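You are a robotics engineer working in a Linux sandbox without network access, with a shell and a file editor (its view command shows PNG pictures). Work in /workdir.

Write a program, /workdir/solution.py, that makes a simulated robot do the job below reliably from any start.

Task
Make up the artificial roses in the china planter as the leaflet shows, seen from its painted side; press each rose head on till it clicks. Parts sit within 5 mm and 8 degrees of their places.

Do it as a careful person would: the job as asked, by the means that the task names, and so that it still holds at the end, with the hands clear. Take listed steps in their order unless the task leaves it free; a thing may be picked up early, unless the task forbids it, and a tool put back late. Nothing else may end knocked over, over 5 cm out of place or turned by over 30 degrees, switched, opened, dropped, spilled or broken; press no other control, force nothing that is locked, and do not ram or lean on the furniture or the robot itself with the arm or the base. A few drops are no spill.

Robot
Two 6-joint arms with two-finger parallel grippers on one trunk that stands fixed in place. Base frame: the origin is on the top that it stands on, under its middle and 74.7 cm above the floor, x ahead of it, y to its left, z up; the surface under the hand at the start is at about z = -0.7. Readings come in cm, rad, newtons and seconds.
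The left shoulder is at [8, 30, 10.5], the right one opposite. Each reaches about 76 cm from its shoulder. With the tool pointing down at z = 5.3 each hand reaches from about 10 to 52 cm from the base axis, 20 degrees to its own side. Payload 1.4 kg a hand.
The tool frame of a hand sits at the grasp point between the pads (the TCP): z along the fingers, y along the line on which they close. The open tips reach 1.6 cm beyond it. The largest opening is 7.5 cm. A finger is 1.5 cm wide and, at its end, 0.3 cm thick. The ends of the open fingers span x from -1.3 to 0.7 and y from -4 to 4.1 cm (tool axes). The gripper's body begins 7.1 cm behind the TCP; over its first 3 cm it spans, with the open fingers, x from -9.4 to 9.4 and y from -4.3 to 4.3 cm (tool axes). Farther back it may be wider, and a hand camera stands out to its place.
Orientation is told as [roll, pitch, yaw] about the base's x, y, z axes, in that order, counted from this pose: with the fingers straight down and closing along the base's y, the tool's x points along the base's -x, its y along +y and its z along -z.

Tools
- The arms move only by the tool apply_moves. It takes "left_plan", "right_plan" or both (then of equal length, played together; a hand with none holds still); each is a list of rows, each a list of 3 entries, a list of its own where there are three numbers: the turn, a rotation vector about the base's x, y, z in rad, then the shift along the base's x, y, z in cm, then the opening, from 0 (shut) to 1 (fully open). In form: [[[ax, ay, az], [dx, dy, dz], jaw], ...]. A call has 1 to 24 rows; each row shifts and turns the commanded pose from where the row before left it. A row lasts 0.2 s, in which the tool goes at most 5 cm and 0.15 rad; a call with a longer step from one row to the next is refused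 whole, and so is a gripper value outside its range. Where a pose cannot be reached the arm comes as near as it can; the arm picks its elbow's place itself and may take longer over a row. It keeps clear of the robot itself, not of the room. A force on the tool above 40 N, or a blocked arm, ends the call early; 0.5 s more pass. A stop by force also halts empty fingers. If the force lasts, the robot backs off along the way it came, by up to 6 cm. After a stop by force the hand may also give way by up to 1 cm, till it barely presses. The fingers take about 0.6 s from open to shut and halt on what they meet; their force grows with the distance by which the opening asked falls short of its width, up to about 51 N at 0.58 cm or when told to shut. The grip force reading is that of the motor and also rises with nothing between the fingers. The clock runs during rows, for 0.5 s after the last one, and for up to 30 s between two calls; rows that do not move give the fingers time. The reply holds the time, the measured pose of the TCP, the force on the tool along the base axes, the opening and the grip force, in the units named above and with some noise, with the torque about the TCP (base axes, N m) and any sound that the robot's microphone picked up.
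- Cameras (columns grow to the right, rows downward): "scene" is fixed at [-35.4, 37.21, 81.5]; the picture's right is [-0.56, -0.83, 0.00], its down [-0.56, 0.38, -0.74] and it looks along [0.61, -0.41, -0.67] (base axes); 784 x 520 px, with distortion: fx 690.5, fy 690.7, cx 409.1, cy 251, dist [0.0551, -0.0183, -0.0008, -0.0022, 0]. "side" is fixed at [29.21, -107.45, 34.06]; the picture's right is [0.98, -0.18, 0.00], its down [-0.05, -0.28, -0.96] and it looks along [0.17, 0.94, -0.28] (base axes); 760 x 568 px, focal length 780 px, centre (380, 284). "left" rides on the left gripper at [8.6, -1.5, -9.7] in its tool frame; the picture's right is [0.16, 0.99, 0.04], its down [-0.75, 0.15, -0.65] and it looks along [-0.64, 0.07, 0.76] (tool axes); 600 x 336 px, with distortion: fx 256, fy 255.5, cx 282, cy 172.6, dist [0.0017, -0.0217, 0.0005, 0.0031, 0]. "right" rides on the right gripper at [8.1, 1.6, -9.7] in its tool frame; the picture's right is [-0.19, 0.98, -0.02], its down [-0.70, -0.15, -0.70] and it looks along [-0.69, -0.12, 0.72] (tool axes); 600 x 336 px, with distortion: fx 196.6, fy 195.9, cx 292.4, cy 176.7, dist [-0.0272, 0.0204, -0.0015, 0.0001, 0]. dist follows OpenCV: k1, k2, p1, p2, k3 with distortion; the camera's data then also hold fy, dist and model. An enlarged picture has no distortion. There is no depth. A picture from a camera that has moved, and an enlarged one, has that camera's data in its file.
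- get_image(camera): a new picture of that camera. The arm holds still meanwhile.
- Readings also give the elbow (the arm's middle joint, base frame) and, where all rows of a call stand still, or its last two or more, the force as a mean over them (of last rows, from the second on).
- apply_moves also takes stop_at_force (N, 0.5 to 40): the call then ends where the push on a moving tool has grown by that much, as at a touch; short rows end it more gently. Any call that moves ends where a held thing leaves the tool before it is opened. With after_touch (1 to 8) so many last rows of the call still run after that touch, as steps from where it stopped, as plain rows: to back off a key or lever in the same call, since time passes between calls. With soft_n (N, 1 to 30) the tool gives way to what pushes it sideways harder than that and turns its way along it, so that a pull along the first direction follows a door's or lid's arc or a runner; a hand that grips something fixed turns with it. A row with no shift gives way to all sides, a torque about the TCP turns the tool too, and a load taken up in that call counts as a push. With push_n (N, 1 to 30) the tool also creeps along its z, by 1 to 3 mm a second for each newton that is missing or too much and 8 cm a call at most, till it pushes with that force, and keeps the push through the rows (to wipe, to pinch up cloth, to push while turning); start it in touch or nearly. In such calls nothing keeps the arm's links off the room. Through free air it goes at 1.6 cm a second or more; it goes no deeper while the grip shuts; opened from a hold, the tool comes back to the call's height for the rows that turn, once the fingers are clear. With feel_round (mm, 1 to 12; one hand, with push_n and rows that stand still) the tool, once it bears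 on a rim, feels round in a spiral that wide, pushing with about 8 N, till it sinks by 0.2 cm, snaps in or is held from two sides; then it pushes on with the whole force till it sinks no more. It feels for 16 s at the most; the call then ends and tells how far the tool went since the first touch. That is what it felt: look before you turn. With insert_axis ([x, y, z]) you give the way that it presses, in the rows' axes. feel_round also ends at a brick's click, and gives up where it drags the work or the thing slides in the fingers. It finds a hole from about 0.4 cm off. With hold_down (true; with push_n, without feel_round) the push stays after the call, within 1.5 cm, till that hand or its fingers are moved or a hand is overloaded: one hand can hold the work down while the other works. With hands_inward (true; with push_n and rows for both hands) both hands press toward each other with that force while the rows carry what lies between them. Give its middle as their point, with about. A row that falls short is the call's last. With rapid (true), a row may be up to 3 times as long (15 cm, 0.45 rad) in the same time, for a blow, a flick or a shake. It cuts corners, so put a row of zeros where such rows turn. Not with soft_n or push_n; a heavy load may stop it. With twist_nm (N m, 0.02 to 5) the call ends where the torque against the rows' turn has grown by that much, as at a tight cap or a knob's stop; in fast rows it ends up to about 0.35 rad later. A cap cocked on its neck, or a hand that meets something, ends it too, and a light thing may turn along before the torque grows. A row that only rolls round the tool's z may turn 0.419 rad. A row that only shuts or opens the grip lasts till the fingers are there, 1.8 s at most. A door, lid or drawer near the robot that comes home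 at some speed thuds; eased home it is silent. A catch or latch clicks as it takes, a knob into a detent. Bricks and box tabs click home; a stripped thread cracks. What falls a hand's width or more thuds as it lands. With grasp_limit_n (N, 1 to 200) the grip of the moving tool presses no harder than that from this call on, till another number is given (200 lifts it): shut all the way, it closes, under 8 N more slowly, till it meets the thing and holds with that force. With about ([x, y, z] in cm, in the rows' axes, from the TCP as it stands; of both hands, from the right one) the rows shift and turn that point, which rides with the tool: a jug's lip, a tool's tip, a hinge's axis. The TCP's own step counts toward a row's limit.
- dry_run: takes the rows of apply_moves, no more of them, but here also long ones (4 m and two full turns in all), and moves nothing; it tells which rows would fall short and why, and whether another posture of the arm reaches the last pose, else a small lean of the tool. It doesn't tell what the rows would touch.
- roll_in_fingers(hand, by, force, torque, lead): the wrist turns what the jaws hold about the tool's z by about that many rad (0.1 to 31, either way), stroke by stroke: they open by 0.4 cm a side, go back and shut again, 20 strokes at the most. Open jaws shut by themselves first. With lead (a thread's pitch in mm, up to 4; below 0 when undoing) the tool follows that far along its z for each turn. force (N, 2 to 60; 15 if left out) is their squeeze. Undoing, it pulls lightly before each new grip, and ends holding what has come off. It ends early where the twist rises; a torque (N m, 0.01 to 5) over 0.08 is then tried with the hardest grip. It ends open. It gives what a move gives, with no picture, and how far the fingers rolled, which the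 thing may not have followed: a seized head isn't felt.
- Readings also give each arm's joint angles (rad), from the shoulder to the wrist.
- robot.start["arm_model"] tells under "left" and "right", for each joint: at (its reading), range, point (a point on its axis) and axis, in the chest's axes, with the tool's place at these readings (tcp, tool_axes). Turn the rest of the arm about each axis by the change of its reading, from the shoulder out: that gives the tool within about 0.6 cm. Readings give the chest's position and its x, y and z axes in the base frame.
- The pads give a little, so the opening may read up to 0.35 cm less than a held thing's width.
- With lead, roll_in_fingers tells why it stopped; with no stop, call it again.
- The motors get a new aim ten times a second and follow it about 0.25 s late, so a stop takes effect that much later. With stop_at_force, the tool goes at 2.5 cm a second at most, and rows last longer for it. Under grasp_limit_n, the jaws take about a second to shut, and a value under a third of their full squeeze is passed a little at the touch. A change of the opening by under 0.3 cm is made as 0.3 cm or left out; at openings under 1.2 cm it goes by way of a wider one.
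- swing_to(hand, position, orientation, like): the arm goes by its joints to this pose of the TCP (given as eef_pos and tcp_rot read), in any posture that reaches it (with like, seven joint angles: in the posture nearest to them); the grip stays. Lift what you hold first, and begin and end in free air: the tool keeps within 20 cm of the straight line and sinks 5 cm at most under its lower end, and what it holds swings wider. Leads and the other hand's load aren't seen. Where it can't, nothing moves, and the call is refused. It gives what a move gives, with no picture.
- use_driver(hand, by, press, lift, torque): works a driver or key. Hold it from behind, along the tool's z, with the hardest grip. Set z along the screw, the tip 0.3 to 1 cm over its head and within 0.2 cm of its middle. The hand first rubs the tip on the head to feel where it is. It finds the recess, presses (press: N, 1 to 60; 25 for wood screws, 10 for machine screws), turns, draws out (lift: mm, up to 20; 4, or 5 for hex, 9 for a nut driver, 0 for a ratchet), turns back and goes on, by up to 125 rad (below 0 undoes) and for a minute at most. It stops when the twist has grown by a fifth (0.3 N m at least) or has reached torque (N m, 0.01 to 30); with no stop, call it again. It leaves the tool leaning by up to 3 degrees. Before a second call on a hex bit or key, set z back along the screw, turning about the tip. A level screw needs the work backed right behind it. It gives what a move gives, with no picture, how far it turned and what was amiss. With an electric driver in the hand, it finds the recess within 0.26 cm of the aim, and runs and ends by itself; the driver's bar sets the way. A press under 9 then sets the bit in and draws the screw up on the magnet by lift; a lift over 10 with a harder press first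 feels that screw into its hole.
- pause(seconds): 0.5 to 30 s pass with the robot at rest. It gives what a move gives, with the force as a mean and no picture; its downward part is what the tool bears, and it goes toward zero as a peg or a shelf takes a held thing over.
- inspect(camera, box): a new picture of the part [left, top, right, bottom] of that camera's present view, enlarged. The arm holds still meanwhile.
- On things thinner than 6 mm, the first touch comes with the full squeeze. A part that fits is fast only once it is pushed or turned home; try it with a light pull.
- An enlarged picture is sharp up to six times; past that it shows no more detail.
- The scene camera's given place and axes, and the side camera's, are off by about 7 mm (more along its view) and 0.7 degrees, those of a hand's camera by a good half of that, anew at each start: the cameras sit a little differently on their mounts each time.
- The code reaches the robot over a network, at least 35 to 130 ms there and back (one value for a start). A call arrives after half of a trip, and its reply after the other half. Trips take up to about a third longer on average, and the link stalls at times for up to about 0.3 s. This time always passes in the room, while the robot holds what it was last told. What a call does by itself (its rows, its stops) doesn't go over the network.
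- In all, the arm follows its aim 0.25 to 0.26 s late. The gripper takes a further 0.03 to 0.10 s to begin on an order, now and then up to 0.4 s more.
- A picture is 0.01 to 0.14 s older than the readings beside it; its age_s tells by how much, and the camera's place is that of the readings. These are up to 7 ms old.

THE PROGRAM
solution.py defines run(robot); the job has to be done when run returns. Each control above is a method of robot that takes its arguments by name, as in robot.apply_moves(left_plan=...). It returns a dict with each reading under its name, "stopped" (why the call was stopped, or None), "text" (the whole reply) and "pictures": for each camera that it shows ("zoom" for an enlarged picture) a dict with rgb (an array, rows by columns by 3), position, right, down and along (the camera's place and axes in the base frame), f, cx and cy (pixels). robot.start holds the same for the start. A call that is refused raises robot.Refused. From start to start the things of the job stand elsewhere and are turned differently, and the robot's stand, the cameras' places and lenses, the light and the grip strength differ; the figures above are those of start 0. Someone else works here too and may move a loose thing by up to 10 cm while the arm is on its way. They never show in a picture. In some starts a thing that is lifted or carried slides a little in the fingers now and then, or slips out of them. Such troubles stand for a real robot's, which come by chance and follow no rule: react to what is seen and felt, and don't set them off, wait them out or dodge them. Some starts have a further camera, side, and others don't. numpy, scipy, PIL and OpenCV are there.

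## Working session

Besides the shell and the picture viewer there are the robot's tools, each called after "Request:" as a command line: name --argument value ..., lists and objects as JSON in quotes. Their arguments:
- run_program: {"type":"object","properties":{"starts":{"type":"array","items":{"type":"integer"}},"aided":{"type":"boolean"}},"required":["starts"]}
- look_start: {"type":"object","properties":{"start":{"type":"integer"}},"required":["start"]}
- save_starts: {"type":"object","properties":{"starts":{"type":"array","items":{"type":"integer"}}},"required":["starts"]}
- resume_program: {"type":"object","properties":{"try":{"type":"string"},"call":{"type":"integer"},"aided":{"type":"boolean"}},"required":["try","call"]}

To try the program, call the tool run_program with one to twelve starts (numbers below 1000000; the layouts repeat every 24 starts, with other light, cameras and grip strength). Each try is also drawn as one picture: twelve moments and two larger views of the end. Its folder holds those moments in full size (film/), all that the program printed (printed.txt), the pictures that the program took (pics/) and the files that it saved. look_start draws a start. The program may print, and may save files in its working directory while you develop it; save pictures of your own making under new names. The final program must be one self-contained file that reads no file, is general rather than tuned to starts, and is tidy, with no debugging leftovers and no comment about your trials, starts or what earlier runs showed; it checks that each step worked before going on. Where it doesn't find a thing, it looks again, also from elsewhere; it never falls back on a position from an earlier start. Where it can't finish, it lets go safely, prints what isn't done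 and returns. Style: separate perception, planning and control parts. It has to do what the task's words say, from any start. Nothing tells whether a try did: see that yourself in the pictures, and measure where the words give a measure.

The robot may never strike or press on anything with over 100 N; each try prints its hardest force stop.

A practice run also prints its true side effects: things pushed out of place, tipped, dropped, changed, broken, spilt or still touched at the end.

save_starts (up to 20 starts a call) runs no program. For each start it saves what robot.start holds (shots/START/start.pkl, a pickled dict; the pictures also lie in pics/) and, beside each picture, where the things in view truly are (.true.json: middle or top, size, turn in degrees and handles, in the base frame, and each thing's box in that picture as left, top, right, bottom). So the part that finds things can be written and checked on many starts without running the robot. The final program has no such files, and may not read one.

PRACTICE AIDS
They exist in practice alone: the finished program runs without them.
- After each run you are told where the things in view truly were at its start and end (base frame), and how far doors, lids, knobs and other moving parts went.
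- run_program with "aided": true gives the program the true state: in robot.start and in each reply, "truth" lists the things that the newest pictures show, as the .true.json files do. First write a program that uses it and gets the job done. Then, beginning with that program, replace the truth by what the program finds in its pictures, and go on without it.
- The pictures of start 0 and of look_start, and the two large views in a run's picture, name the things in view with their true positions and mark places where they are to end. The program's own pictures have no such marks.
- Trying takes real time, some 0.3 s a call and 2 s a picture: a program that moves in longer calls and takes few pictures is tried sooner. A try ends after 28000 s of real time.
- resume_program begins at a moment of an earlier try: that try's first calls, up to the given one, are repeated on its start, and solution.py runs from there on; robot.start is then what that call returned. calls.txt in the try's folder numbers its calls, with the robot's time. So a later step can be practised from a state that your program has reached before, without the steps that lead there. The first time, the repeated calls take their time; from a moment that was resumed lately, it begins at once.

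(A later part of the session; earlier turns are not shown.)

```bash
cd /workdir; cat src/00_head.py src/15_kit.py src/20_view.py src/30_colour.py src/32_fit.py
```

```text
"""Makes up the rose planter kit: block, stems, leaves and rose heads, in the leaflet's order.

Both arms are calibrated on the leaflet, which also gives the order of the colours. The hand
cameras then survey the table. Each part is fitted by one hand while the other one watches.
"""
import functools
import math

import cv2
import numpy as np
from scipy import ndimage
from scipy.optimize import least_squares, linear_sum_assignment
from scipy.sparse.csgraph import dijkstra
from scipy.spatial import ConvexHull
from scipy.spatial.distance import cdist
from scipy.spatial.transform import Rotation

RANDOM = np.random.default_rng(1)


class Trouble(Exception):
    """A step did not go as planned; the caller looks again and tries anew."""


# ---- The kit at its nominal size. A part's origin is the middle of its foot; x is its long way ----

PLANTER, PLANTER_WALL, PLANTER_FLOOR = np.array([26.5, 6.5, 5.7]), 0.55, 1.0
BLOCK, HOLE_RADIUS, HOLES = np.array([25.1, 5.1, 6.1]), 0.435, 4.95 * np.arange(-2, 3)
STEM_HEIGHT = {"short stem": 11.65, "medium stem": 15.0, "long stem": 18.4}
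STEM_ROW = ("short stem", "medium stem", "long stem", "medium stem", "short stem")
STEM_RADIUS, TIP_RADIUS, COLLAR_DEPTH = 0.33, 0.25, 5.3
HUB_RADIUS, HUB_HEIGHT, BORE_RADIUS = 0.635, 1.6, 0.305
BLADE = np.array([[0.65, 0.1, 0.6], [1.5, 0.61, 0.8], [2.5, 1.18, 1.16], [3.4, 1.42, 1.37], [4.2, 1.2, 1.44],
                  [5.0, 0.62, 1.43], [5.55, 0.03, 1.4]])
CALYX_RADIUS, CALYX_HEIGHT, SOCKET_DEPTH = 0.6, 1.1, 1.0
PETALS = ((1.3, 1.1), (2.35, 2.0), (2.0, 2.9), (1.15, 3.5))
ROSE_COLOURS = ("red", "pink", "yellow", "blue", "white")
BOARD_HEIGHT = 1.5          # the kit's flat boards may lie anywhere on the table
RACK, RACK_FLOOR, RACK_HOLES = np.array([21.5, 3.6, 3.8]), 0.6, 4.16 * np.arange(-2, 3)


def ring(radius, z, count, x=0.0):
    return radius * heading(np.linspace(0, 2 * math.pi, count + 1)) + [x, 0, z]


def revolved(*profile):
    return np.vstack([ring(radius, z, 10) for radius, z in profile])


def rectangle(size, z):
    return np.array([[1, 1, 0], [-1, 1, 0], [-1, -1, 0], [1, -1, 0], [1, 1, 0]]) * size / 2 + [0, 0, z]


def box_lines(size):
    foot, top = rectangle(size, 0), rectangle(size, size[2])
    return [foot, top, *np.stack([foot, top], 1)[:4]]


class Shape:
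    """What a kind of part looks like, and the room that it takes.

    pieces are convex bodies (colour, corners), lines its sharp edges, rods (radius, from z, to z) its
    cylinders, whose outline depends on the view, and bulk (z, half sizes, radius) a rounded box round it.
    """

    def __init__(self, pieces, lines, rods, bulk, spacing):
        self.pieces, self.bulk, self.spacing, self.wedges, self.clouds = pieces, bulk, spacing, [], {}
        self.corners = np.vstack([corners for _, corners in pieces])
        for colour, corners in pieces:
            hull = ConvexHull(corners)
            self.wedges.append(np.unique(hull.equations.round(5), axis=0) * [1, 1, 1, -1])
            faces = corners[hull.simplices]
            areas = np.cumsum(length(np.cross(faces[:, 1] - faces[:, 0], faces[:, 2] - faces[:, 0])))
            faces = faces[np.searchsorted(areas, np.linspace(0, areas[-1], int(np.clip(2 * areas[-1], 20, 90))))]
            cloud = np.einsum("ij,ijk->ik", RANDOM.dirichlet(np.ones(3), len(faces)), faces)
            self.clouds[colour] = np.vstack([self.clouds.get(colour, np.zeros((0, 3))), cloud])
        points, tangents = [], []
        for line in lines:
            for a, b in zip(line, line[1:]):
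                count = max(1, round(length(b - a) / spacing))
                points.extend(a + (b - a) * (np.arange(count)[:, None] + 0.5) / count)
                tangents.extend([unit(b - a)] * count)
        self.points, self.tangents = np.array(points), np.array(tangents)
        self.rods = np.array([(radius, z) for radius, low, high in rods
                              for z in np.linspace(low, high, 4 + int((high - low) / spacing))]).reshape(-1, 2)

    def edges(self, eye):
        """Points on the edges that an eye may see, and the edges' directions."""
        facing = unit(eye * [1, 1, 0]) * np.minimum(self.rods[:, :1] / max(length(eye[:2]), 1e-6), 1)
        beside = np.cross(UP, unit(eye * [1, 1, 0])) * np.sqrt(1 - length(facing) ** 2 + 1e-9)[:, None]
        flanks = [self.rods[:, :1] * (facing + side * beside) + self.rods[:, 1:] * UP for side in (1, -1)]
        return np.vstack([self.points, *flanks]), np.vstack([self.tangents, np.tile(UP, (2 * len(self.rods), 1))])


def planter_shape():
    outer, inner = rectangle(PLANTER - 0.1, 0), rectangle(PLANTER - 2 * PLANTER_WALL, 0)
    walls = [np.vstack([outer[k:k + 2], inner[k:k + 2]]) for k in range(4)]
    pieces = [("china", np.vstack([base, base + UP * height]))
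              for base, height in zip(walls + [outer], [PLANTER[2] - 0.1] * 4 + [PLANTER_FLOOR])]
    return Shape(pieces, box_lines(PLANTER - [0.1, 0.1, 0.05]), [], (PLANTER[2] / 2, PLANTER / 2, 0.0), 0.9)


def block_shape():
    lines = box_lines(BLOCK) + [ring(HOLE_RADIUS, BLOCK[2], 16, x) for x in HOLES]
    return Shape([("green", np.vstack(lines[:2]))], lines, [], (BLOCK[2] / 2, BLOCK / 2, 0.0), 0.9)


def stem_shape(height):
    neck = height - (COLLAR_DEPTH if height > 13 else 2.5)
    pieces = [("green", revolved((STEM_RADIUS, 0.1), (STEM_RADIUS, neck - 0.4))),
              ("green", revolved((TIP_RADIUS, neck - 0.4), (TIP_RADIUS, height - 0.1)))]
    lines = [ring(0.21, 0, 10), ring(0.18, height, 10)]
    if height > 13:
        pieces.append(("green", revolved((STEM_RADIUS, neck - 0.55), (0.53, neck - 0.2), (0.53, neck))))
        lines.append(ring(0.53, neck, 12))
    rods = [(STEM_RADIUS, 0.3, neck - 0.7), (TIP_RADIUS, neck + 0.2, height - 0.2)]
    return Shape(pieces, lines, rods, (height / 2, (0, 0, height / 2 - 0.4), 0.4), 0.25)


def leaf_shape():
    blade = np.vstack([BLADE, BLADE[::-1] * [1, -1, 1]])
    blades = [blade, blade * [-1, -1, 1]]
    pieces = [("green", revolved((HUB_RADIUS, 0), (HUB_RADIUS, HUB_HEIGHT)))]
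    pieces += [("green", np.vstack([outline, outline - 0.06 * UP])) for outline in blades]
    lines = [ring(HUB_RADIUS, 0, 16), ring(HUB_RADIUS, HUB_HEIGHT, 16), ring(BORE_RADIUS, HUB_HEIGHT, 14), *blades]
    return Shape(pieces, lines, [(HUB_RADIUS, 0.1, 0.8), (HUB_RADIUS, 0.9, 1.5)], (1.0, (4.5, 0.45, 0), 1.0), 0.6)


def rose_shape(colour):
    pieces = [("green", revolved((CALYX_RADIUS, 0), (CALYX_RADIUS, CALYX_HEIGHT))), (colour, revolved(*PETALS))]
    return Shape(pieces, [ring(CALYX_RADIUS, 0, 20)], [(CALYX_RADIUS, 0.08, 0.8)], (1.75, (0.45, 0.45, 0), 1.75), 0.2)


SHAPES = {"planter": planter_shape(), "block": block_shape(), "leaf": leaf_shape(),
          **{name: stem_shape(height) for name, height in STEM_HEIGHT.items()},
          **{colour + " rose": rose_shape(colour) for colour in ROSE_COLOURS}}
REST_POSES = {"planter": [np.eye(3)], "block": [np.eye(3)], "stem": [np.eye(3), rot_y(1.55), rot_y(-1.55)],
              "leaf": rot_x(np.array([0, 1.08, -1.08, math.pi])),
              "rose": [np.eye(3), *rot_exp(0.8 * heading(np.arange(6) * math.pi / 3)), rot_x(math.pi)]}
KIT = ("planter", "block", *STEM_ROW, "leaf", "leaf", "leaf", *[colour + " rose" for colour in ROSE_COLOURS])


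class Part:
    """One thing of the kit, and where it is believed to be."""

    def __init__(self, name, place, scale=1.0):
        self.name, self.kind, self.shape = name, name.split()[-1], SHAPES[name]
        self.pose, self.scale = place, scale

    def at(self, points):
        return apply(self.pose, self.scale * np.asarray(points, float))

    @property
    def axis(self):
        return self.pose[:3, 2]

    @property
    def foot(self):
        return self.pose[:3, 3]

    @property
    def middle(self):
        return self.at(UP * self.shape.bulk[0])

    @property
    def top(self):
        return self.at(UP * 2 * self.shape.bulk[0])

    def extent(self):
        """A few points that span the part."""
        z, half, radius = self.shape.bulk
        return self.at(np.unique(grid(*[(-1, 1)] * 3) * (np.array(half) + 0.4 * radius * (radius > 1)), axis=0) + UP * z)

    def solid(self):
        _, half, radius = self.shape.bulk
        return pose(self.pose[:3, :3], self.middle), self.scale * np.array(half), self.scale * radius

    def balls(self):
        """Balls that cover the part, in its own frame."""
        z, half, radius = self.shape.bulk
        inset = min(min(half), 1.0)
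        centres = grid(*[np.linspace(inset - h, h - inset, 1 + int(1.5 * (h - inset) + 0.4)) for h in half])
        return self.scale * np.c_[centres + UP * z, np.full(len(centres), radius + inset)]

    def wedges(self):
        normals = [planes[:, :3] @ self.pose[:3, :3].T for planes in self.shape.wedges]
        return [np.c_[n, self.scale * planes[:, 3] + n @ self.foot] for n, planes in zip(normals, self.shape.wedges)]


# =============================================================================================
# Perception
# =============================================================================================

class View:
    """An undistorted picture, its camera's pose, and the robot's parts that may stand in its way."""

    def __init__(self, picture, camera, hand=None, balls=None, wedges=()):
        self.rgb = np.ascontiguousarray(picture["rgb"])
        self.f, self.centre = picture["f"], np.array([picture["cx"], picture["cy"]]) - 0.5
        self.size = np.array(self.rgb.shape[1::-1])
        self.camera, self.hand, self.balls, self.wedges = camera, hand, balls, wedges

    @property
    def eye(self):
        return self.camera[:3, 3]

    @property
    def matrix(self):
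        return np.array([[self.f, 0, self.centre[0]], [0, self.f, self.centre[1]], [0, 0, 1]])

    def project(self, points):
        local = (points - self.eye) @ self.camera[:3, :3]
        return np.clip(self.f * local[..., :2] / np.maximum(local[..., 2:], 1e-6) + self.centre, -9999, 9999)

    def rays(self, pixels):
        return unit(np.c_[(pixels - self.centre) / self.f, np.ones(len(pixels))]) @ self.camera[:3, :3].T

    def frames(self, pixels, border=0):
        return ((pixels >= border) & (pixels <= self.size - 1 - border)).all(-1)

    def shows(self, points, border=0, wedges=()):
        shown = self.frames(self.project(points), border)
        rays = points[shown] - self.eye
        shown[shown] = first_hit(self.eye, unit(rays), self.balls, [*self.wedges, *wedges]) > length(rays) - 0.12
        return shown

    def pixels_per_cm(self, point):
        return self.f / max((point - self.eye) @ self.camera[:3, 2], 1.0)

    def free_range(self, balls, wedges):
        """For each pixel, the distance at which a ball or a wedge blocks the view."""
        columns, rows = np.arange(1.5, self.size[0] + 1.5, 4), np.arange(1.5, self.size[1] + 1.5, 4)
        reach = first_hit(self.eye, self.rays(grid(rows, columns)[:, ::-1]), balls, wedges)
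        coarse = np.minimum(reach, 999).reshape(len(rows), len(columns)).astype(np.float32)
        return cv2.resize(coarse, None, fx=4, fy=4, interpolation=cv2.INTER_NEAREST)[:self.size[1], :self.size[0]]

    def cut(self, points, margin, detail):
        """The part of the picture round some points, with at most detail pixels a cm; None if it is outside."""
        scale, pixels = self.pixels_per_cm(points.mean(0)), self.project(points)
        low = np.clip(pixels.min(0) - margin * scale, 0, self.size).astype(int)
        high = np.clip(pixels.max(0) + margin * scale, 0, self.size).astype(int)
        factor = min(1.0, detail / scale)
        if ((high - low) * factor).min() < 8:
            return None
        rgb = cv2.resize(self.rgb[low[1]:high[1], low[0]:high[0]], None, fx=factor, fy=factor,
                         interpolation=cv2.INTER_AREA)
        cx, cy = (self.centre + 0.5 - low) * factor
        return View(dict(rgb=rgb, f=self.f * factor, cx=cx, cy=cy), self.camera, self.hand, self.balls, self.wedges)


def sample(image, pixels):
    """Values of an image between its pixels, for a 2-D array of places."""
    return cv2.remap(image, pixels.astype(np.float32), None, cv2.INTER_LINEAR, borderMode=cv2.BORDER_REPLICATE)


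def blur(image, sigma):
    return cv2.GaussianBlur(image.astype(np.float32), (0, 0), sigma)


def peak_offset(before, peak, after):
    return np.clip(0.5 * (before - after) / np.minimum(before - 2 * peak + after, -1e-9), -1, 1)


# ---- Colours ----

def ramp(value, low, high):
    return np.clip((value - low) / (high - low), 0, 1)


def tones(rgb, white):
    """Log ratios of red and of blue to green, and log brightness, all against the white of paper."""
    level = np.log(rgb.astype(np.float32) / np.float32(white) + 0.02)
    return np.stack([level[..., 0] - level[..., 1], level[..., 2] - level[..., 1], level.max(-1)], -1)


def paper_white(flat):
    return np.median(flat.reshape(-1, 3), axis=0)


PRINTED_TONES = np.array([[0.78, 0.1], [0.44, 0.15], [0.25, -0.6], [-0.44, 0.17], [0.03, -0.06]])


def read_colours(flat, white):
    """The roses' colours from left to right in a flattened picture of the leaflet, or None."""
    tone, readings = blur(tones(flat, white), 0.3 * SHEET_DETAIL), []
    for dx, dy, stretch in grid(np.linspace(-1, 1, 11), np.linspace(-0.8, 0.8, 9), [-0.05, 0, 0.05]):
        places = (SHEET_ROSES + stretch * (SHEET_ROSES - SHEET_ROSES[2]))[:, :2] + [dx, dy]
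        costs = cdist(sample(tone, places[None] * SHEET_DETAIL)[0, :, :2], PRINTED_TONES)
        pairs = linear_sum_assignment(costs ** 2)
        readings.append((costs[pairs].mean(), [ROSE_COLOURS[k] for k in pairs[1]]))
    misfit, colours = min(readings)
    note("colours", misfit, colours)
    return colours if misfit < 0.3 else None


class Palette:
    """Tells the kit's colours from those of this table in this light."""

    BINS = np.array([60, 80, 28])

    def __init__(self, whites, views):
        self.whites, seen = whites, []
        cells = grid(np.arange(8, 58, 0.7), np.arange(-62, 42, 0.7), [0.5])
        for view in views:
            pixels = view.project(cells[view.shows(cells)])
            if len(pixels):
                seen.append(tones(sample(view.rgb, pixels[None])[0], whites[view.hand]))
        seen = np.vstack(seen)
        self.table = np.median(seen[seen[:, 0] > 0.1, :2], axis=0)
        share = np.bincount(self.bins(seen), minlength=self.BINS.prod()).reshape(self.BINS) / len(seen)
        self.rare = np.float32(1 / (1 + (ndimage.gaussian_filter(share, 0.6) / 1.5e-4) ** 2)).ravel()

    def bins(self, tone):
        index = np.clip((tone + [1.0, 3.0, 3.5]) / [0.05, 0.05, 0.15], 0, self.BINS - 1).astype(int)
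        return index @ [self.BINS[1] * self.BINS[2], self.BINS[2], 1]

    def mask(self, view, colour):
        """How surely each pixel has the colour, from 0 to 1. Red and pink count as one."""
        tone = tones(blur(view.rgb, 0.7), self.whites[view.hand])
        red, blue, light = np.moveaxis(tone, -1, 0)
        if colour == "green":
            return ramp(-red, 0.02, 0.13) * ramp(-blue, 0.03, 0.17)
        if colour == "blue":
            return ramp(-red, 0.15, 0.35) * ramp(blue, -0.1, 0.1)
        if colour == "paint":
            return ramp(blue - red, 0.2, 0.5)
        if colour == "redness":
            return ramp(red, 0.0, 3.0)
        if colour == "yellow":
            hue = ramp(-blue, 0.5, 0.75) * ramp(red, 0.0, 0.12) * ramp(-blue - 1.2 * red, 0.0, 0.2)
            return hue * self.rare[self.bins(tone)]
        if colour in ("red", "pink"):
            return ramp(red, 0.25, 0.42) * ramp(blue + red, 0.1, 0.35) * self.rare[self.bins(tone)]
        if colour == "table":
            return ramp(-length(tone[..., :2] - self.table), -0.3, -0.15)
        warmth = np.float32(tone[..., :2] @ self.table / (self.table @ self.table))
        pale = ramp(-np.hypot(red - 0.04, blue + 0.05), -0.27, -0.17) * ramp(-warmth, -0.68, -0.45)
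        return pale * (ramp(light, -2.1, -1.6) if colour == "white" else ramp(light, -1.3, -0.8))


# ---- Fitting the parts' shapes to pictures ----

def doubt(shift, height=None, tilt=0.0, turn=0.0, scale=0.0):
    """How far a part may be from where it is believed to be: turns about x, y, z, shifts, and scale."""
    return np.array([tilt, tilt, turn, shift, shift, shift if height is None else height, scale]) + 1e-4


def displace(part, change, pivot):
    part.pose = turned(part.pose, rot_exp(change[:3]), pivot)
    part.pose = shifted(part.pose, change[3:6] + change[6] * (part.foot - pivot))
    part.scale *= 1 + change[6]


def near_sight(wedges, eye, part, margin):
    """Those wedges that may stand between the eye and a part."""
    line = np.linspace(part.middle, eye, 30)
    reach = length(part.extent() - part.middle).max() + margin + 1.5
    return [planes for planes in wedges if (line @ planes[:, :3].T - planes[:, 3]).max(1).min() < reach]


class Patch:
    """The piece of one view that shows one part, with its edges and colours worked out."""

    def __init__(self, view, part, palette, wedges):
        self.view, self.part, self.wedges = view, part, wedges
        self.detail = view.pixels_per_cm(part.middle)
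        level = blur(np.log(view.rgb.astype(np.float32) + 14), 1.1)
        self.slope = [cv2.Sobel(level, cv2.CV_32F, *order, scale=0.125) for order in ((1, 0), (0, 1))]
        xx, yy, xy = ((self.slope[i] * self.slope[j]).sum(2) for i, j in ((0, 0), (1, 1), (0, 1)))
        strongest = cv2.dilate(xx + yy, np.ones((5, 5), np.uint8)) + 0.022 ** 2
        masks = [palette.mask(view, colour) for colour in part.shape.clouds]
        self.maps = np.dstack([(xx - yy) / strongest, 2 * xy / strongest, masks[0], masks[-1]])

    def edges(self):
        """The part's edge points that this view should show, and their normals in the picture."""
        part, view = self.part, self.view
        points, tangents = part.shape.edges(apply(inverse(part.pose), view.eye) / part.scale)
        points, ahead = part.at(points), part.at(points + 0.01 * tangents)
        shown = view.shows(points, 3, self.wedges + part.wedges())
        return points[shown], unit(view.project(ahead[shown]) - view.project(points[shown]))[:, ::-1] * [1, -1]

    def outline(self, corners, width):
        """Pairs of points just inside and just outside the outline of one of the part's pieces."""
        view, corners = self.view, self.part.at(corners)
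        loop = corners[cv2.convexHull(np.float32(view.project(corners)), returnPoints=False)[:, 0]]
        loop = np.vstack([loop, loop[0]])
        steps = np.diff(loop, axis=0)
        along = np.r_[0, np.cumsum(length(steps))]
        marks = np.linspace(0, along[-1], 2 + int(along[-1] / (1.5 * self.part.shape.spacing)))[:-1]
        side = np.clip(np.searchsorted(along, marks, "right") - 1, 0, len(steps) - 1)
        points = loop[side] + unit(steps)[side] * (marks - along[side])[:, None]
        out = width * unit(np.cross(steps[side], points - view.eye))
        free = np.isinf(first_hit(view.eye, unit(points + out - view.eye), None, self.part.wedges()))
        free &= view.shows(points, 0, self.wedges) & view.shows(points + out, 0, self.wedges)
        return (points - 0.6 * out)[free], (points + 0.6 * out)[free]

    def clouds(self):
        clouds = [self.part.at(cloud) for cloud in self.part.shape.clouds.values()]
        return [cloud[self.view.shows(cloud, 0, self.wedges + self.part.wedges())] for cloud in clouds]

    def probes(self, width):
        """Points and their weights on the maps; a part that is where it is thought to be scores high."""
        points, normals = self.edges()
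        twice, gain = 2 * bearing(normals), math.hypot(1, width * self.detail) / (len(points) + 12)
        probes = [np.c_[points, gain * np.cos(twice), gain * np.sin(twice), np.zeros((len(points), 2))]]
        colours, regions = list(self.part.shape.clouds), [(cloud, k, 0.3) for k, cloud in enumerate(self.clouds())]
        for colour, corners in self.part.shape.pieces:
            inside, outside = self.outline(corners, width + 0.12)
            regions += [(inside, colours.index(colour), 1.0), (outside, colours.index(colour), -1.0)]
        total = 10 + sum(len(points) * max(weight, 0) for points, _, weight in regions)
        for points, channel, weight in regions:
            probes.append(np.c_[points, np.tile(np.eye(4)[2 + channel] * 2 * weight / total, (len(points), 1))])
        probes = np.float32(np.vstack(probes))
        return probes[:, :3], probes[:, 3:]

    def cover(self):
        """How much of the part should show here, and how much of that has its colour."""
        cloud = self.clouds()[-1]
        if not len(cloud):
            return 0.0, 0.0
        cloud = cloud + 0.2 * (self.part.middle - cloud) * (self.part.kind == "rose")
        count = len(list(self.part.shape.clouds.values())[-1]) / 2
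        return len(cloud) / count, sample(self.maps[..., 3], self.view.project(cloud)[None]).sum() / count

    def edge_strength(self, pixels, normals, offsets):
        """How sharply the colour changes across the model's edges, at some offsets from them."""
        places = pixels[:, None] + offsets[:, None] * normals[:, None]
        dx, dy = (sample(slope, places) for slope in self.slope)
        nx, ny = normals.T[:, :, None, None]
        return np.maximum(length(dx * nx + dy * ny) - 1.5 * length(dy * nx - dx * ny), 0)

    def match(self, shift, window):
        """Finds the part's edges in the picture, all moved alike by up to window cm from shift pixels.

        Gives the model's points, their normals, where each was found, and how well.
        """
        points, normals = self.edges()
        if len(points) < 5:
            return np.zeros((0, 3)), np.zeros((0, 2)), np.zeros((0, 2)), np.zeros(0)
        pixels = self.view.project(points) + shift
        slack, window = max(1.2, (0.03 + 0.08 * self.part.shape.spacing) * self.detail), window * self.detail
        half = int(1.5 * window + 3 * slack) + 2
        offsets = np.arange(-half, half + 1)
        strength = self.edge_strength(pixels, normals, offsets)
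        peaks = (strength >= ndimage.maximum_filter1d(strength, 3)) * strength ** 2 / (strength ** 2 + 0.018 ** 2)
        smooth = ndimage.gaussian_filter1d(peaks, 0.7 * slack)
        moves = grid(*[np.linspace(-window, window, 2 * int(window) + 3)] * 2)
        rows = np.arange(len(points))
        votes = smooth[rows, np.rint(moves @ normals.T).astype(int) + half].sum(1)
        expected = normals @ moves[np.argmax(votes * np.exp(-0.25 * (length(moves) / window) ** 2))]
        worth = peaks * np.exp(-0.5 * ((offsets - expected[:, None]) / (1.5 * slack)) ** 2)
        best = (worth * strength ** 0.3)[:, 1:-1].argmax(1) + 1
        found = offsets[best] + peak_offset(*(strength[rows, best + step] for step in (-1, 0, 1)))
        return points, normals, pixels + found[:, None] * normals, worth[rows, best]


def patches(part, views, palette, wedges, margin, detail):
    cuts = [view.cut(part.extent(), margin + 2.2, detail) for view in views]
    return [cut and Patch(cut, part, palette, near_sight(wedges, cut.eye, part, margin)) for cut in cuts]


def search_pose(part, seen, spread, pivot=None):
    """Moves a part, within spread, to where the patches bear it out best. Gives the score."""
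    pivot = part.middle if pivot is None else pivot
    size = length(part.extent() - pivot).max()
    reach = max(spread[3:6].max(), 0.7 * size * spread[:3].max())
    total, root, score = np.zeros(7), np.diag(spread), 0.0
    for stage, width in enumerate([w for w in (0.7, 0.35, 0.2) if w < 0.6 * reach] + [0.12, 0.1]):
        tests = [(patch.view, blur(patch.maps, width * patch.detail), *patch.probes(width)) for patch in seen]
        mean = np.zeros(7)
        for count in (300 if stage else 1200, 250, 200):
            tries = mean + RANDOM.normal(size=(count, 7)) @ root.T
            turns = rot_exp(tries[:, :3]) * (1 + tries[:, 6, None, None])
            scores = -0.012 * (((total + tries) / spread) ** 2).sum(1)
            for view, maps, points, weights in tests:
                if len(points):
                    moved = apply(pose(turns, pivot + tries[:, 3:6]), points - pivot)
                    scores += sample(maps, view.project(moved)).reshape(count, -1) @ weights.ravel() / len(tests)
            best = tries[np.argsort(-scores)[:20]]
            mean, score = np.average(best, 0, np.linspace(1, 0, 20) ** 2), scores.max()
            root = np.linalg.cholesky(1.3 * np.cov(best.T) + np.diag(0.04 * spread) ** 2)
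        displace(part, mean, pivot)
        total, pivot = total + mean, pivot + mean[3:6]
    return score


def fit_edges(parts, seen, spreads, pivot=None, drift=0.15):
    """Fits parts to their edges. seen holds each part's patches; each view may be off by drift cm as a whole.

    Gives the share of each part's edges found in each view, and the covariance of all parts' changes.
    """
    count = len(seen[0])
    pivots = [part.middle if pivot is None else pivot for part in parts]
    prior = np.r_[np.concatenate(spreads), np.full(2 * count, drift)] ** -2.0
    total, first = np.zeros(len(prior)), 7 * len(parts)
    for window in (0.22, 0.08, 0.03):
        rows, misses, weights, noise, owners = [], [], [], [], []
        for (i, j), patch in np.ndenumerate(np.array(seen, object)):
            if patch is None:
                continue
            view, drifts = patch.view, slice(first + 2 * j, first + 2 * j + 2)
            detail = view.pixels_per_cm(pivots[0])
            points, normals, found, worth = patch.match(total[drifts] * detail, window)
            local = apply(inverse(view.camera), points)
            pull = np.c_[normals, -(normals * local[:, :2]).sum(1) / local[:, 2]] * view.f / local[:, 2:]
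            pull, lever = pull @ view.camera[:3, :3].T / detail, points - pivots[i]
            rows.append(np.zeros((len(points), len(prior))))
            rows[-1][:, 7 * i:7 * i + 7] = np.c_[np.cross(lever, pull), pull, (lever * pull).sum(1)]
            rows[-1][:, drifts] = normals
            misses.append((((found - view.project(points)) / detail - total[drifts]) * normals).sum(1))
            weights.append(worth)
            noise += [0.02 + 0.06 * parts[i].shape.spacing + 0.4 / detail] * len(points)
            owners += [i * count + j] * len(points)
        if not owners:
            return np.zeros((len(parts), count)), np.diag(1 / prior)
        rows, misses, weights, noise = np.vstack(rows), np.concatenate(misses), np.concatenate(weights), np.array(noise)
        step = np.zeros(len(prior))
        for tolerance in (8, 3, 1.5, 1, 1):
            trust = weights / (1 + ((misses - rows @ step) / (tolerance * noise)) ** 2) / (1.5 * noise) ** 2
            normal = rows.T * trust @ rows + np.diag(prior)
            step = np.linalg.solve(normal, rows.T * trust @ misses - prior * total)
        for i, part in enumerate(parts):
            displace(part, step[7 * i:7 * i + 7], pivots[i])
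            pivots[i] = pivots[i] + step[7 * i + 3:7 * i + 6]
        total += step
    agree = (weights > 0.25) & (np.abs(misses - rows @ step) < 1.5 * noise)
    found, sought = (np.bincount(owners, values, len(parts) * count) for values in (agree, None))
    return (found / (sought + 3)).reshape(len(parts), count), np.linalg.inv(normal)


def place_part(part, views, palette, wedges, spread, guesses=None):
    """Fits a part to views, from the best of some guesses at its pose. Gives the worst view's share of its colour."""
    coarse, fine = (8, 16) if part.kind in ("planter", "block") else (12, 35)
    seen = [patch for patch in patches(part, views, palette, wedges, 2 * spread[3], coarse) if patch]
    results, scale = [], part.scale
    for k, guess in enumerate([part.pose] if guesses is None else guesses):
        part.pose, part.scale = guess, scale
        score = search_pose(part, seen, np.maximum(spread, doubt(0, 0, 0.2, 0.2)) if k else spread)
        results.append((score - 0.05 * (k > 0), part.pose, part.scale))
    _, part.pose, part.scale = max(results, key=lambda result: result[0])
    seen = patches(part, views, palette, wedges, 0.3, fine)
    if seen and part.kind != "rose":
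        support = fit_edges([part], [seen], [np.minimum(spread, doubt(0.3, 0.3, 0.06, 0.06, 0.02))])[0][0]
    else: support = []
    note("  place", part.name, np.array([r[0] for r in results]), support, colour_share(seen), part.foot, part.axis[:2])
    return colour_share(seen)


def colour_share(seen):
    """How much of a part has its colour, in the worst of the patches that should show it."""
    covers = [patch.cover() for patch in seen if patch]
    most = max([shown for shown, _ in covers], default=0.0)
    return min([found / shown for shown, found in covers if shown > max(0.4 * most, 0.05)], default=0.0)


def resting_poses(part, floor):
    """The part's pose, and then the other ways in which it might lie there."""
    poses = [part.pose]
    for rest in REST_POSES[part.kind] if part.kind != "stem" else []:
        R = rot_z(bearing(part.pose[:3, 0])) @ rest
        if angle_between(R[:, 2], part.axis) > 0.3:
            foot = part.middle - R[:, 2] * part.scale * part.shape.bulk[0]
            poses.append(pose(R, np.r_[foot[:2], floor - part.scale * (part.shape.corners @ R[2]).min()]))
    return poses
```

```bash
cd /workdir; cat src/60_arm.py src/65_station.py
```

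```text
# =============================================================================================
# Control
# =============================================================================================

FRICTION_BAND = np.array([5.0, 11.0, 12.0, 12.5, 10.0, 5.5]) / 1000   # a joint trails its aim by this
JOINT_STIFFNESS = np.array([80.0, 80.0, 80.0, 10.0, 10.0, 10.0])      # N m per rad
AIM_TRIES = grid(*[np.linspace(-1, 1, 9)] * 3)
AIM_SCATTER = grid(*[(-0.05, 0.05)] * 3)


class Link:
    """Makes the calls to the robot, and hands the readings in each reply to both arms."""

    def __init__(self, robot):
        self.robot, self.arms, self.sounds = robot, [], ""

    def call(self, name, **arguments):
        try:
            reply = getattr(self.robot, name)(**arguments)
        except self.robot.Refused as refusal:
            raise Trouble(f"{name} was refused: {refusal}") from refusal
        for arm in self.arms:
            if arm.hand + "_eef_pos" in reply:
                arm.take_reading(reply)
        self.sounds += str(reply.get("heard") or "")
        return reply


class Arm:
    """Moves one arm in calibrated coordinates, allowing for its friction, play and sag."""

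    def __init__(self, link, hand):
        self.link, self.hand, self.motors = link, hand, MOTORS[hand]
        self.band, self.play = np.array([-FRICTION_BAND, FRICTION_BAND]), np.zeros(6)
        self.jaw, self.read, self.held, self.grip = 1.0, None, None, None
        self.reserved = []          # postures that the other arm has to leave free
        self.take_reading(link.robot.start)
        self.aim = self.motors.forward(self.read)
        self.lens = link.robot.start["pictures"][hand]
        axes = rot_exp(rot_log(np.c_[self.lens["right"], self.lens["down"], self.lens["along"]]))
        self.given_mount = inverse(self.aim) @ pose(axes, self.lens["position"])
        self.adopt(Calibration(hand, self.given_mount))

    def adopt(self, calibration):
        self.chain, self.mount = calibration.chain, calibration.mount
        self.bias, self.backlash = calibration.bias, calibration.backlash

    def take_reading(self, reply):
        rotation = Rotation.from_euler("xyz", reply[self.hand + "_tcp_rot"]).as_matrix() @ TOOL_DOWN
        q = self.motors.solve(pose(rotation, reply[self.hand + "_eef_pos"]))[0]
        a, side = reply[self.hand + "_joint angles"], SIDE[self.hand]
        coarse = np.array([-side * a[0], a[1], a[3], a[4], -side * (a[5] - math.pi / 2), -side * a[6]])
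        q = q if np.abs(q - coarse).max() < 0.05 else coarse
        if self.read is not None:
            self.play = np.clip(self.play + (q - self.read) / np.maximum(self.backlash, 1e-5), -1, 1)
        self.read = q
        self.width = float(reply[self.hand + "_gripper_width"])
        self.force = np.array(reply[self.hand + "_wrist_force"], float)
        if self.held:
            self.held.pose = self.pose @ self.grip

    def hold(self, part):
        """From now on the part, as it is placed, rides with the hand."""
        self.held, self.grip = part, inverse(self.pose) @ part.pose

    def grips(self, part):
        """Whether the fingers stand about as far apart as the part is thick."""
        width = HANDLING[part.kind].width * part.scale
        return 0.45 * width - 0.18 < self.width < width + 0.7

    @property
    def joints(self):
        return self.read + self.bias(self.read) + sag(self.read) - self.backlash * self.play

    @property
    def pose(self):
        return self.chain.forward(self.joints)

    @property
    def parked(self):
        return np.array([1.0 * SIDE[self.hand], -0.55, 1.45, 1.35, 0, 0])

    def balls(self, q=None):
        return np.column_stack(arm_balls(self.chain.links(self.joints if q is None else q), self.width, self.mount))

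    def motor_angles(self, q):
        return q - self.bias(q) - sag(q)

    def lead(self):
        """How far each joint's aim lies ahead of its reading."""
        return self.motors.solve(self.aim)[0] - self.read

    def send(self, aims, **options):
        """Plays a list of aims for the tool, one row each."""
        for first in range(0, len(aims), 24):
            rows, aim = [], self.aim
            for T in aims[first:first + 24]:
                turn = np.round(rot_log(T[:3, :3] @ aim[:3, :3].T), 3)
                shift = np.round(T[:3, 3] - aim[:3, 3], 2)
                aim = pose(rot_exp(turn) @ aim[:3, :3], aim[:3, 3] + shift)
                rows.append([turn.tolist(), shift.tolist(), self.jaw])
            reply = self.link.call("apply_moves", **{self.hand + "_plan": rows}, **options)
            self.aim = aim
            if reply["stopped"] or any("out of reach" in key for key in reply):
                self.aim = self.motors.forward(self.read)
                raise Trouble(f"the {self.hand} arm stopped short: {reply['stopped'] or 'out of reach'}")

    def rows_along(self, corners, speed):
        """Aims for a run through motor angles that eases in and out."""
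        fine = np.vstack([np.linspace(a, b, 3 + int(np.abs(b - a).max() / 0.05))[:-1]
                          for a, b in zip(corners, corners[1:])] + [corners[-1]])
        change = np.diff(self.motors.forward(fine), axis=0)
        effort = np.max([length(change[:, :3, 3]) / 4.4, np.abs(np.diff(fine, axis=0)).max(1) / 0.2,
                         np.linalg.norm(change[:, :3, :3], axis=(1, 2)) / math.sqrt(2) / 0.135], axis=0)
        along = np.r_[0, np.cumsum(effort + 1e-6)] / speed
        pace = np.r_[0.5, np.ones(math.ceil(along[-1]) - 1), 0.5]
        marks = np.cumsum(pace) / pace.sum() * along[-1]
        rows = np.array([np.interp(marks, along, fine[:, j]) for j in range(6)]).T
        return list(self.motors.forward(np.clip(rows, JOINT_LOW + 0.012, JOINT_HIGH - 0.012)))

    def follow(self, path, speed=1.0, smooth=False):
        """Runs through joint-space waypoints, resting at each unless they lie on a smooth line."""
        corners = [self.motors.solve(self.aim)[0]] + [self.motor_angles(q) for q in path]
        aims = []
        for run in [corners] if smooth else zip(corners, corners[1:]):
            aims += self.rows_along(run, speed)
            aims.append(aims[-1])
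        self.band += 0.3 * (np.array([-FRICTION_BAND, FRICTION_BAND]) - self.band)
        self.send(aims + aims[-1:])

    def glide(self, target, speed=0.3):
        """Moves the tool to a pose on a straight line, each joint's aim leading by its friction."""
        start = self.pose
        shares = np.linspace(0, 1, 5)[:, None]
        turn = rot_log(target[:3, :3] @ start[:3, :3].T)
        line = pose(rot_exp(shares * turn) @ start[:3, :3], start[:3, 3] + shares * (target[:3, 3] - start[:3, 3]))
        q, room = self.chain.solve(line)
        if room[1:].min() < -0.05:
            raise Trouble(f"a straight move of the {self.hand} arm is out of reach")
        steps = np.diff(q, axis=0)
        self.follow(np.vstack([q[0] + 0.1 * steps[0], q[1:]])
                    + 0.8 * FRICTION_BAND * np.tanh(np.vstack([steps[0], steps]) / 0.002), speed, smooth=True)

    def slide(self, shift, pace=1.0):
        """Shifts the aim along a straight line, pace cm a row."""
        count = max(1, math.ceil(length(shift) / pace))
        self.send([shifted(self.aim, shift * (k + 1) / count) for k in range(count)])

    def nudge(self, shift, point=(0, 0, 0), weights=(1, 1, 0.5), pace=0.6):
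        """Shifts a point of the tool, picking the aim that gets it there through the joints' friction."""
        links = self.motors.links(self.read)
        response = jacobian(links, apply(links[-1], point))[:3]
        to_joints = np.linalg.inv(jacobian(links, links[-1][:3, 3]))[:, :3]
        lead, before, best = self.lead(), self.read, np.array(shift, float)
        for reach in (1.2, 0.35, 0.1, 0.03):
            tries = best + reach * AIM_TRIES
            leads = lead + (tries[:, None] + AIM_SCATTER) @ to_joints.T
            steps = leads - np.clip(leads, *self.band)
            slack = np.clip(steps, -self.backlash * (1 + self.play), self.backlash * (1 - self.play))
            misses = ((steps - slack) @ response.T - shift) * weights
            cost = (misses ** 2).sum(2).mean(1) + 1e-5 * (((leads - steps) / FRICTION_BAND) ** 2).sum(2).mean(1)
            best = tries[np.argmin(cost)]
        self.slide(best, pace)
        lead, step = self.lead(), self.read - before
        for row, sign in enumerate((-1, 1)):
            at_edge = (sign * step > 0.002 + 2 * self.backlash) | (sign * lead > sign * self.band[row])
            limits = np.sort([sign * 0.1 * FRICTION_BAND, sign * 2.2 * FRICTION_BAND], axis=0)
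            self.band[row] = np.clip(self.band[row] + 0.5 * at_edge * (lead - self.band[row]), *limits)

    def settle(self, target, point=(0, 0, 0), across=0.05, height=0.12, tries=6):
        """Brings a point of the tool to a place, within the given errors if it can."""
        for attempt in range(tries):
            miss = target - apply(self.pose, point)
            if length(miss[:2]) < across * (1 + 0.1 * attempt) and abs(miss[2]) < height:
                return True
            if attempt and length(self.force) > 9:
                break
            self.nudge(miss, point, (1, 1, min(1.0, 1.3 * across / height)))
        return False

    def presser(self, point):
        """Gives a function that pushes a point of the tool straight down with a force, keeping it in line."""
        start, correction = self.motors.forward(self.read), np.zeros(6)

        def push(force, **options):
            tool = shifted(start, UP * (self.motors.forward(self.read) - start)[2, 3])
            q = self.motors.solve(tool)[0]
            correction[:] = np.clip(correction + 0.6 * (q - self.read), -0.08, 0.08)
            torque = jacobian(self.motors.links(q), apply(tool, point))[2] * force / 100
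            aims = self.rows_along([self.motors.solve(self.aim)[0], q + correction - torque / JOINT_STIFFNESS], 0.4)
            self.send(aims + aims[-1:], **options)
        return push

    def set_opening(self, width, force=None, rows=3):
        self.jaw = float(np.clip(width / FULL_OPENING, 0, 1))
        self.send([self.aim] * rows, **({"grasp_limit_n": float(force)} if force else {}))

    def photograph(self, points=None, margin=0.0):
        """An undistorted picture from the hand's camera, enlarged round the points if some are given."""
        lens = View(self.lens, self.pose @ self.mount)
        low, high = np.zeros(2), lens.size
        if points is not None:
            pixels = np.clip(lens.project(points), 0, lens.size)
            span = (np.ptp(pixels, axis=0) + 2 * margin * lens.pixels_per_cm(points.mean(0))) / lens.size
            span = np.clip(span.max(), 1 / 6, 1) * lens.size
            low = np.clip((pixels.min(0) + pixels.max(0) - span) / 2, 0, lens.size - span)
            high = low + span
        return self.link.call("inspect", camera=self.hand, box=[round(v) for v in (*low, *high)])["pictures"]["zoom"]


TALLEST_THING = 20.5


class Station:
    """Both arms and what is known of the table: moves safely, and takes pictures."""

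    def __init__(self, robot):
        self.link = Link(robot)
        self.arms = self.link.arms = [Arm(self.link, hand) for hand in SIDE]
        self.fixtures = {"leaflet": (pose(position=(80, 0, 0)), (30, 60, 29), 0.0)}
        self.floor, self.parts, self.bare_spots = TALLEST_THING, [], []
        cells = grid(np.arange(-4.0, 80, 5), np.arange(-72.0, 74, 5), [2.0])
        self.table = cells[np.min([length((cells - arm.chain.foot)[:, :2]) for arm in self.arms], axis=0) < 72]

    def other(self, arm):
        return self.arms[self.arms[0] is arm]

    @property
    def free_arms(self):
        return [arm for arm in self.arms if not arm.held]

    def space(self, arm, opening=None, without=(), alone=False, extra=()):
        """The room that an arm has: now, or with the other arm parked, or with parts taken away or added."""
        solids = [part.solid() for part in (*self.parts, *extra) if part not in (*without, arm.held)]
        other, load = self.other(arm), None
        if arm.held:
            balls = arm.held.balls()
            load = np.c_[apply(arm.grip, balls[:, :3]), balls[:, 3]]
        others = [other.balls(q)[:-FINGER_COUNT] for q in other.reserved] + [other.balls(other.parked if alone else None)]
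        return Space(arm, [*self.fixtures.values(), *solids], self.floor, np.vstack(others),
                     max(arm.width, arm.jaw * FULL_OPENING) if opening is None else opening, load)

    def screens(self):
        """The fingers and fixtures, as wedges that block the sight."""
        return ([wedge for arm in self.arms for wedge in finger_wedges(arm.pose, arm.width)]
                + [solid_wedge(solid) for name, solid in self.fixtures.items() if name != "wall"])

    def wedges(self, without=()):
        return [wedge for part in self.parts if part not in without for wedge in part.wedges()]

    def view(self, arm, points=None, margin=0.0):
        balls = np.vstack([STAND_BALLS] + [each.balls()[:-FINGER_COUNT] for each in self.arms])
        return View(arm.photograph(points, margin), arm.pose @ arm.mount, arm.hand, balls, self.screens())

    def move(self, arm, q):
        if travel(q, arm.joints) > 1.5:
            path = plan_path(self.space(arm), arm.joints, q)
            if path is None:
                raise Trouble(f"no free way for the {arm.hand} arm")
            arm.follow(path, 0.7 if arm.held else 1.0)

    def visit(self, arm, postures):
        """Goes to each of the postures that it can get to."""
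        for q in postures:
            try:
                self.move(arm, q)
            except Trouble as trouble:
                note("skipped", trouble)
                continue
            yield q

    def park(self, arm):
        self.move(arm, arm.parked)

    def rise(self):
        """Lifts both hands straight up over everything, leaning them no more than the reach demands."""
        for arm in self.arms:
            start, path = arm.pose, []
            axis = np.cross(unit(start[:3, 3] - arm.chain.foot), UP)
            leans = rot_exp(np.linspace(0, 1, 21)[:, None] * unit(axis)) @ start[:3, :3]
            for height in np.linspace(start[2, 3] + 1, TALLEST_THING + 5, 8):
                q, room = arm.chain.solve(pose(leans, np.r_[start[:2, 3], height]))
                path.append(q[np.argmax(np.minimum(room, 0.05))])
            arm.follow(path, 0.7, smooth=True)
            arm.jaw = 0.0

    def overview(self, cells, count):
        """Pictures of some cells of the table from high up, in tiles."""
        arms = self.free_arms
        for arm in arms:
            self.park(arm)
            arm.jaw = 0.0
        spaces, views = [self.space(arm, 0.0) for arm in arms], []
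        for space in spaces:
            space.floor = TALLEST_THING
        wedges = [solid_wedge(self.fixtures["leaflet"]), *(solid_wedge(part.solid()) for part in self.parts[:2])]
        for arm, postures in zip(arms, plan_survey(spaces, arms, cells, wedges, count)):
            for _ in self.visit(arm, postures):
                lens = View(arm.lens, arm.pose @ arm.mount, None, arm.balls())
                shown = cells[lens.shows(cells, 0, wedges)]
                tiles = (lens.project(shown) > lens.size / 2) @ [1, 2]
                views += [self.view(arm, shown[tiles == tile], 3.0) for tile in range(4) if (tiles == tile).sum() > 3]
            self.park(arm)
        return views

    def look_at(self, points, margin, elevation, beside=(), without=()):
        """Takes the free arm that is better placed for it to where it sees the points. Gives its view, or None."""
        sight = points, self.screens(), self.wedges(without), beside, elevation
        plans = [(*plan_watch(self.space(arm, 0.0), arm, *sight), arm) for arm in self.free_arms]
        for _, q, arm in sorted(plans, key=lambda plan: -plan[0]):
            if q is not None:
                if self.space(arm).clearance(arm.joints)[0] > 1.0:
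                    arm.jaw = 0.0
                for _ in self.visit(arm, [q]):
                    return self.view(arm, points, margin)
        return None


class LeafletReader:
    """Finds the leaflet, and calibrates both arms on views of it."""

    def __init__(self, station):
        self.station, self.size = station, 1.0
        self.sightings, self.postures, self.whites = [], [], {hand: [] for hand in SIDE}
        self.sheet = self.find()
        station.fixtures.update(leaflet=leaflet_solid(self.sheet, 1.0, 5.0), wall=wall_solid(self.sheet, []))
        self.model = sheet_layout(4)
        self.reference = self.face()
        self.model = flatten(blur(self.reference, 1.3), np.linalg.inv(sheet_raster(SHEET_DETAIL)), 4)

    def find(self):
        """The sheet's rough pose."""
        planes = [sheet_pose(np.array([x, y, 13.0]), facing)
                  for x, y, facing in grid(np.arange(54, 92, 3.5), [-18, 0, 18], np.arange(-0.8, 0.81, 0.16))]
        for out, turn in ((16, 0.3), (20, 0.0), (24, 0.6)):
            found = []
            for arm in self.station.arms:
                side = SIDE[arm.hand]
                self.station.move(arm, arm.chain.solve(pose(tool_rotation(-side * turn, 0.8), (40, side * out, 28)))[0])
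                view = self.station.view(arm)
                score, homography = search_sheet(view, planes, 14.0)
                if score > 0.25:
                    sheet = sheet_from_homography(view, homography)
                    view = self.station.view(arm, apply(sheet, SHEET_POINTS), 5.0)
                    found.append((*align_sheet(view, sheet_to_picture(view, sheet), sheet_layout(4)), view))
            score, homography, view = max(found, key=lambda item: item[0], default=(0, None, None))
            if score > 0.55:
                return sheet_from_homography(view, homography)
        raise Trouble("the leaflet was not found")

    def face(self):
        """A flattened grey picture of the whole sheet, taken from in front of it."""
        for border in (2.5, 1.5, 0.5, 0.0, -1.0):
            corners = apply(self.sheet, grid(*np.linspace(-border, SHEET + border, 3).T, [0]))
            view = self.station.look_at(corners, 2.0, (0.3, 0.8), [corners[1]])
            score, homography = self.match(view) if view else (0.0, None)
            note("face", border, score)
            if score > 0.6:
                self.sheet = sheet_from_homography(view, homography)
                return flatten(view.rgb, sheet_to_picture(view, self.sheet), SHEET_DETAIL).mean(2)
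        raise Trouble("the leaflet could not be seen as a whole")

    @property
    def scaled(self):
        return self.sheet @ np.diag([self.size, self.size, 1, 1])

    @property
    def floor(self):
        """The table's height, as the leaflet's stand tells it."""
        return apply(self.scaled, (SHEET[0] / 2, SHEET[1], 0))[2] - 0.7

    def match(self, view):
        _, homography = search_sheet(view, [self.scaled @ pose(position=UP * depth) for depth in (-6, -3, 0, 3, 6)], 8.0)
        return (0.0, None) if homography is None else align_sheet(view, homography, self.model)

    def sight(self, arm):
        view = self.station.view(arm, apply(self.scaled, SHEET_POINTS), 3.0)
        _, homography = self.match(view)
        pairs = None if homography is None else match_sheet(view, homography, self.reference)
        if pairs is not None:
            self.sightings.append((view, *pairs))
            self.postures.append((arm.hand, arm.read + sag(arm.read), arm.play))
            self.whites[arm.hand].append(paper_white(flatten(view.rgb, cv2.findHomography(*pairs)[0], 4)))

    def calibrate(self, count):
        """Takes about count more views with each hand, and fits the arms to all views so far."""
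        station = self.station
        for arm in station.arms:
            wanted = len(self.whites[arm.hand]) + count
            for _ in range(3):
                missing = wanted - len(self.whites[arm.hand])
                if missing >= 2:
                    for _ in station.visit(arm, plan_calibration(station.space(arm), arm, self.sheet, missing)):
                        self.sight(arm)
            station.park(arm)
        if min(map(len, self.whites.values())) < 4:
            raise Trouble("the leaflet could not be seen well enough")
        mounts = {arm.hand: arm.given_mount for arm in station.arms}
        fitted, self.sheet, self.size = calibrate(self.postures, true_sheet_poses(self.sightings), mounts, self.sheet)
        for arm in station.arms:
            arm.adopt(fitted[arm.hand])
        station.fixtures.update(leaflet=leaflet_solid(self.sheet, self.size, 0.8),
                                wall=wall_solid(self.sheet, station.parts))

    def colours(self):
        """The roses' colours from left to right, once two close looks at the leaflet agree on them."""
        eyes, readings = [], []
        for _ in range(6):
            view = self.station.look_at(apply(self.scaled, SHEET_ROSES), 4.0, (0.3, 1.0), eyes[-1:])
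            if view:
                flat = flatten(blur(view.rgb, 1.0), sheet_to_picture(view, self.scaled), SHEET_DETAIL)
                colours = read_colours(flat, np.median(self.whites[view.hand], axis=0))
                if colours and colours in readings:
                    return colours
                eyes.append(view.eye), readings.append(colours)
        raise Trouble("the colours on the leaflet could not be read")
```

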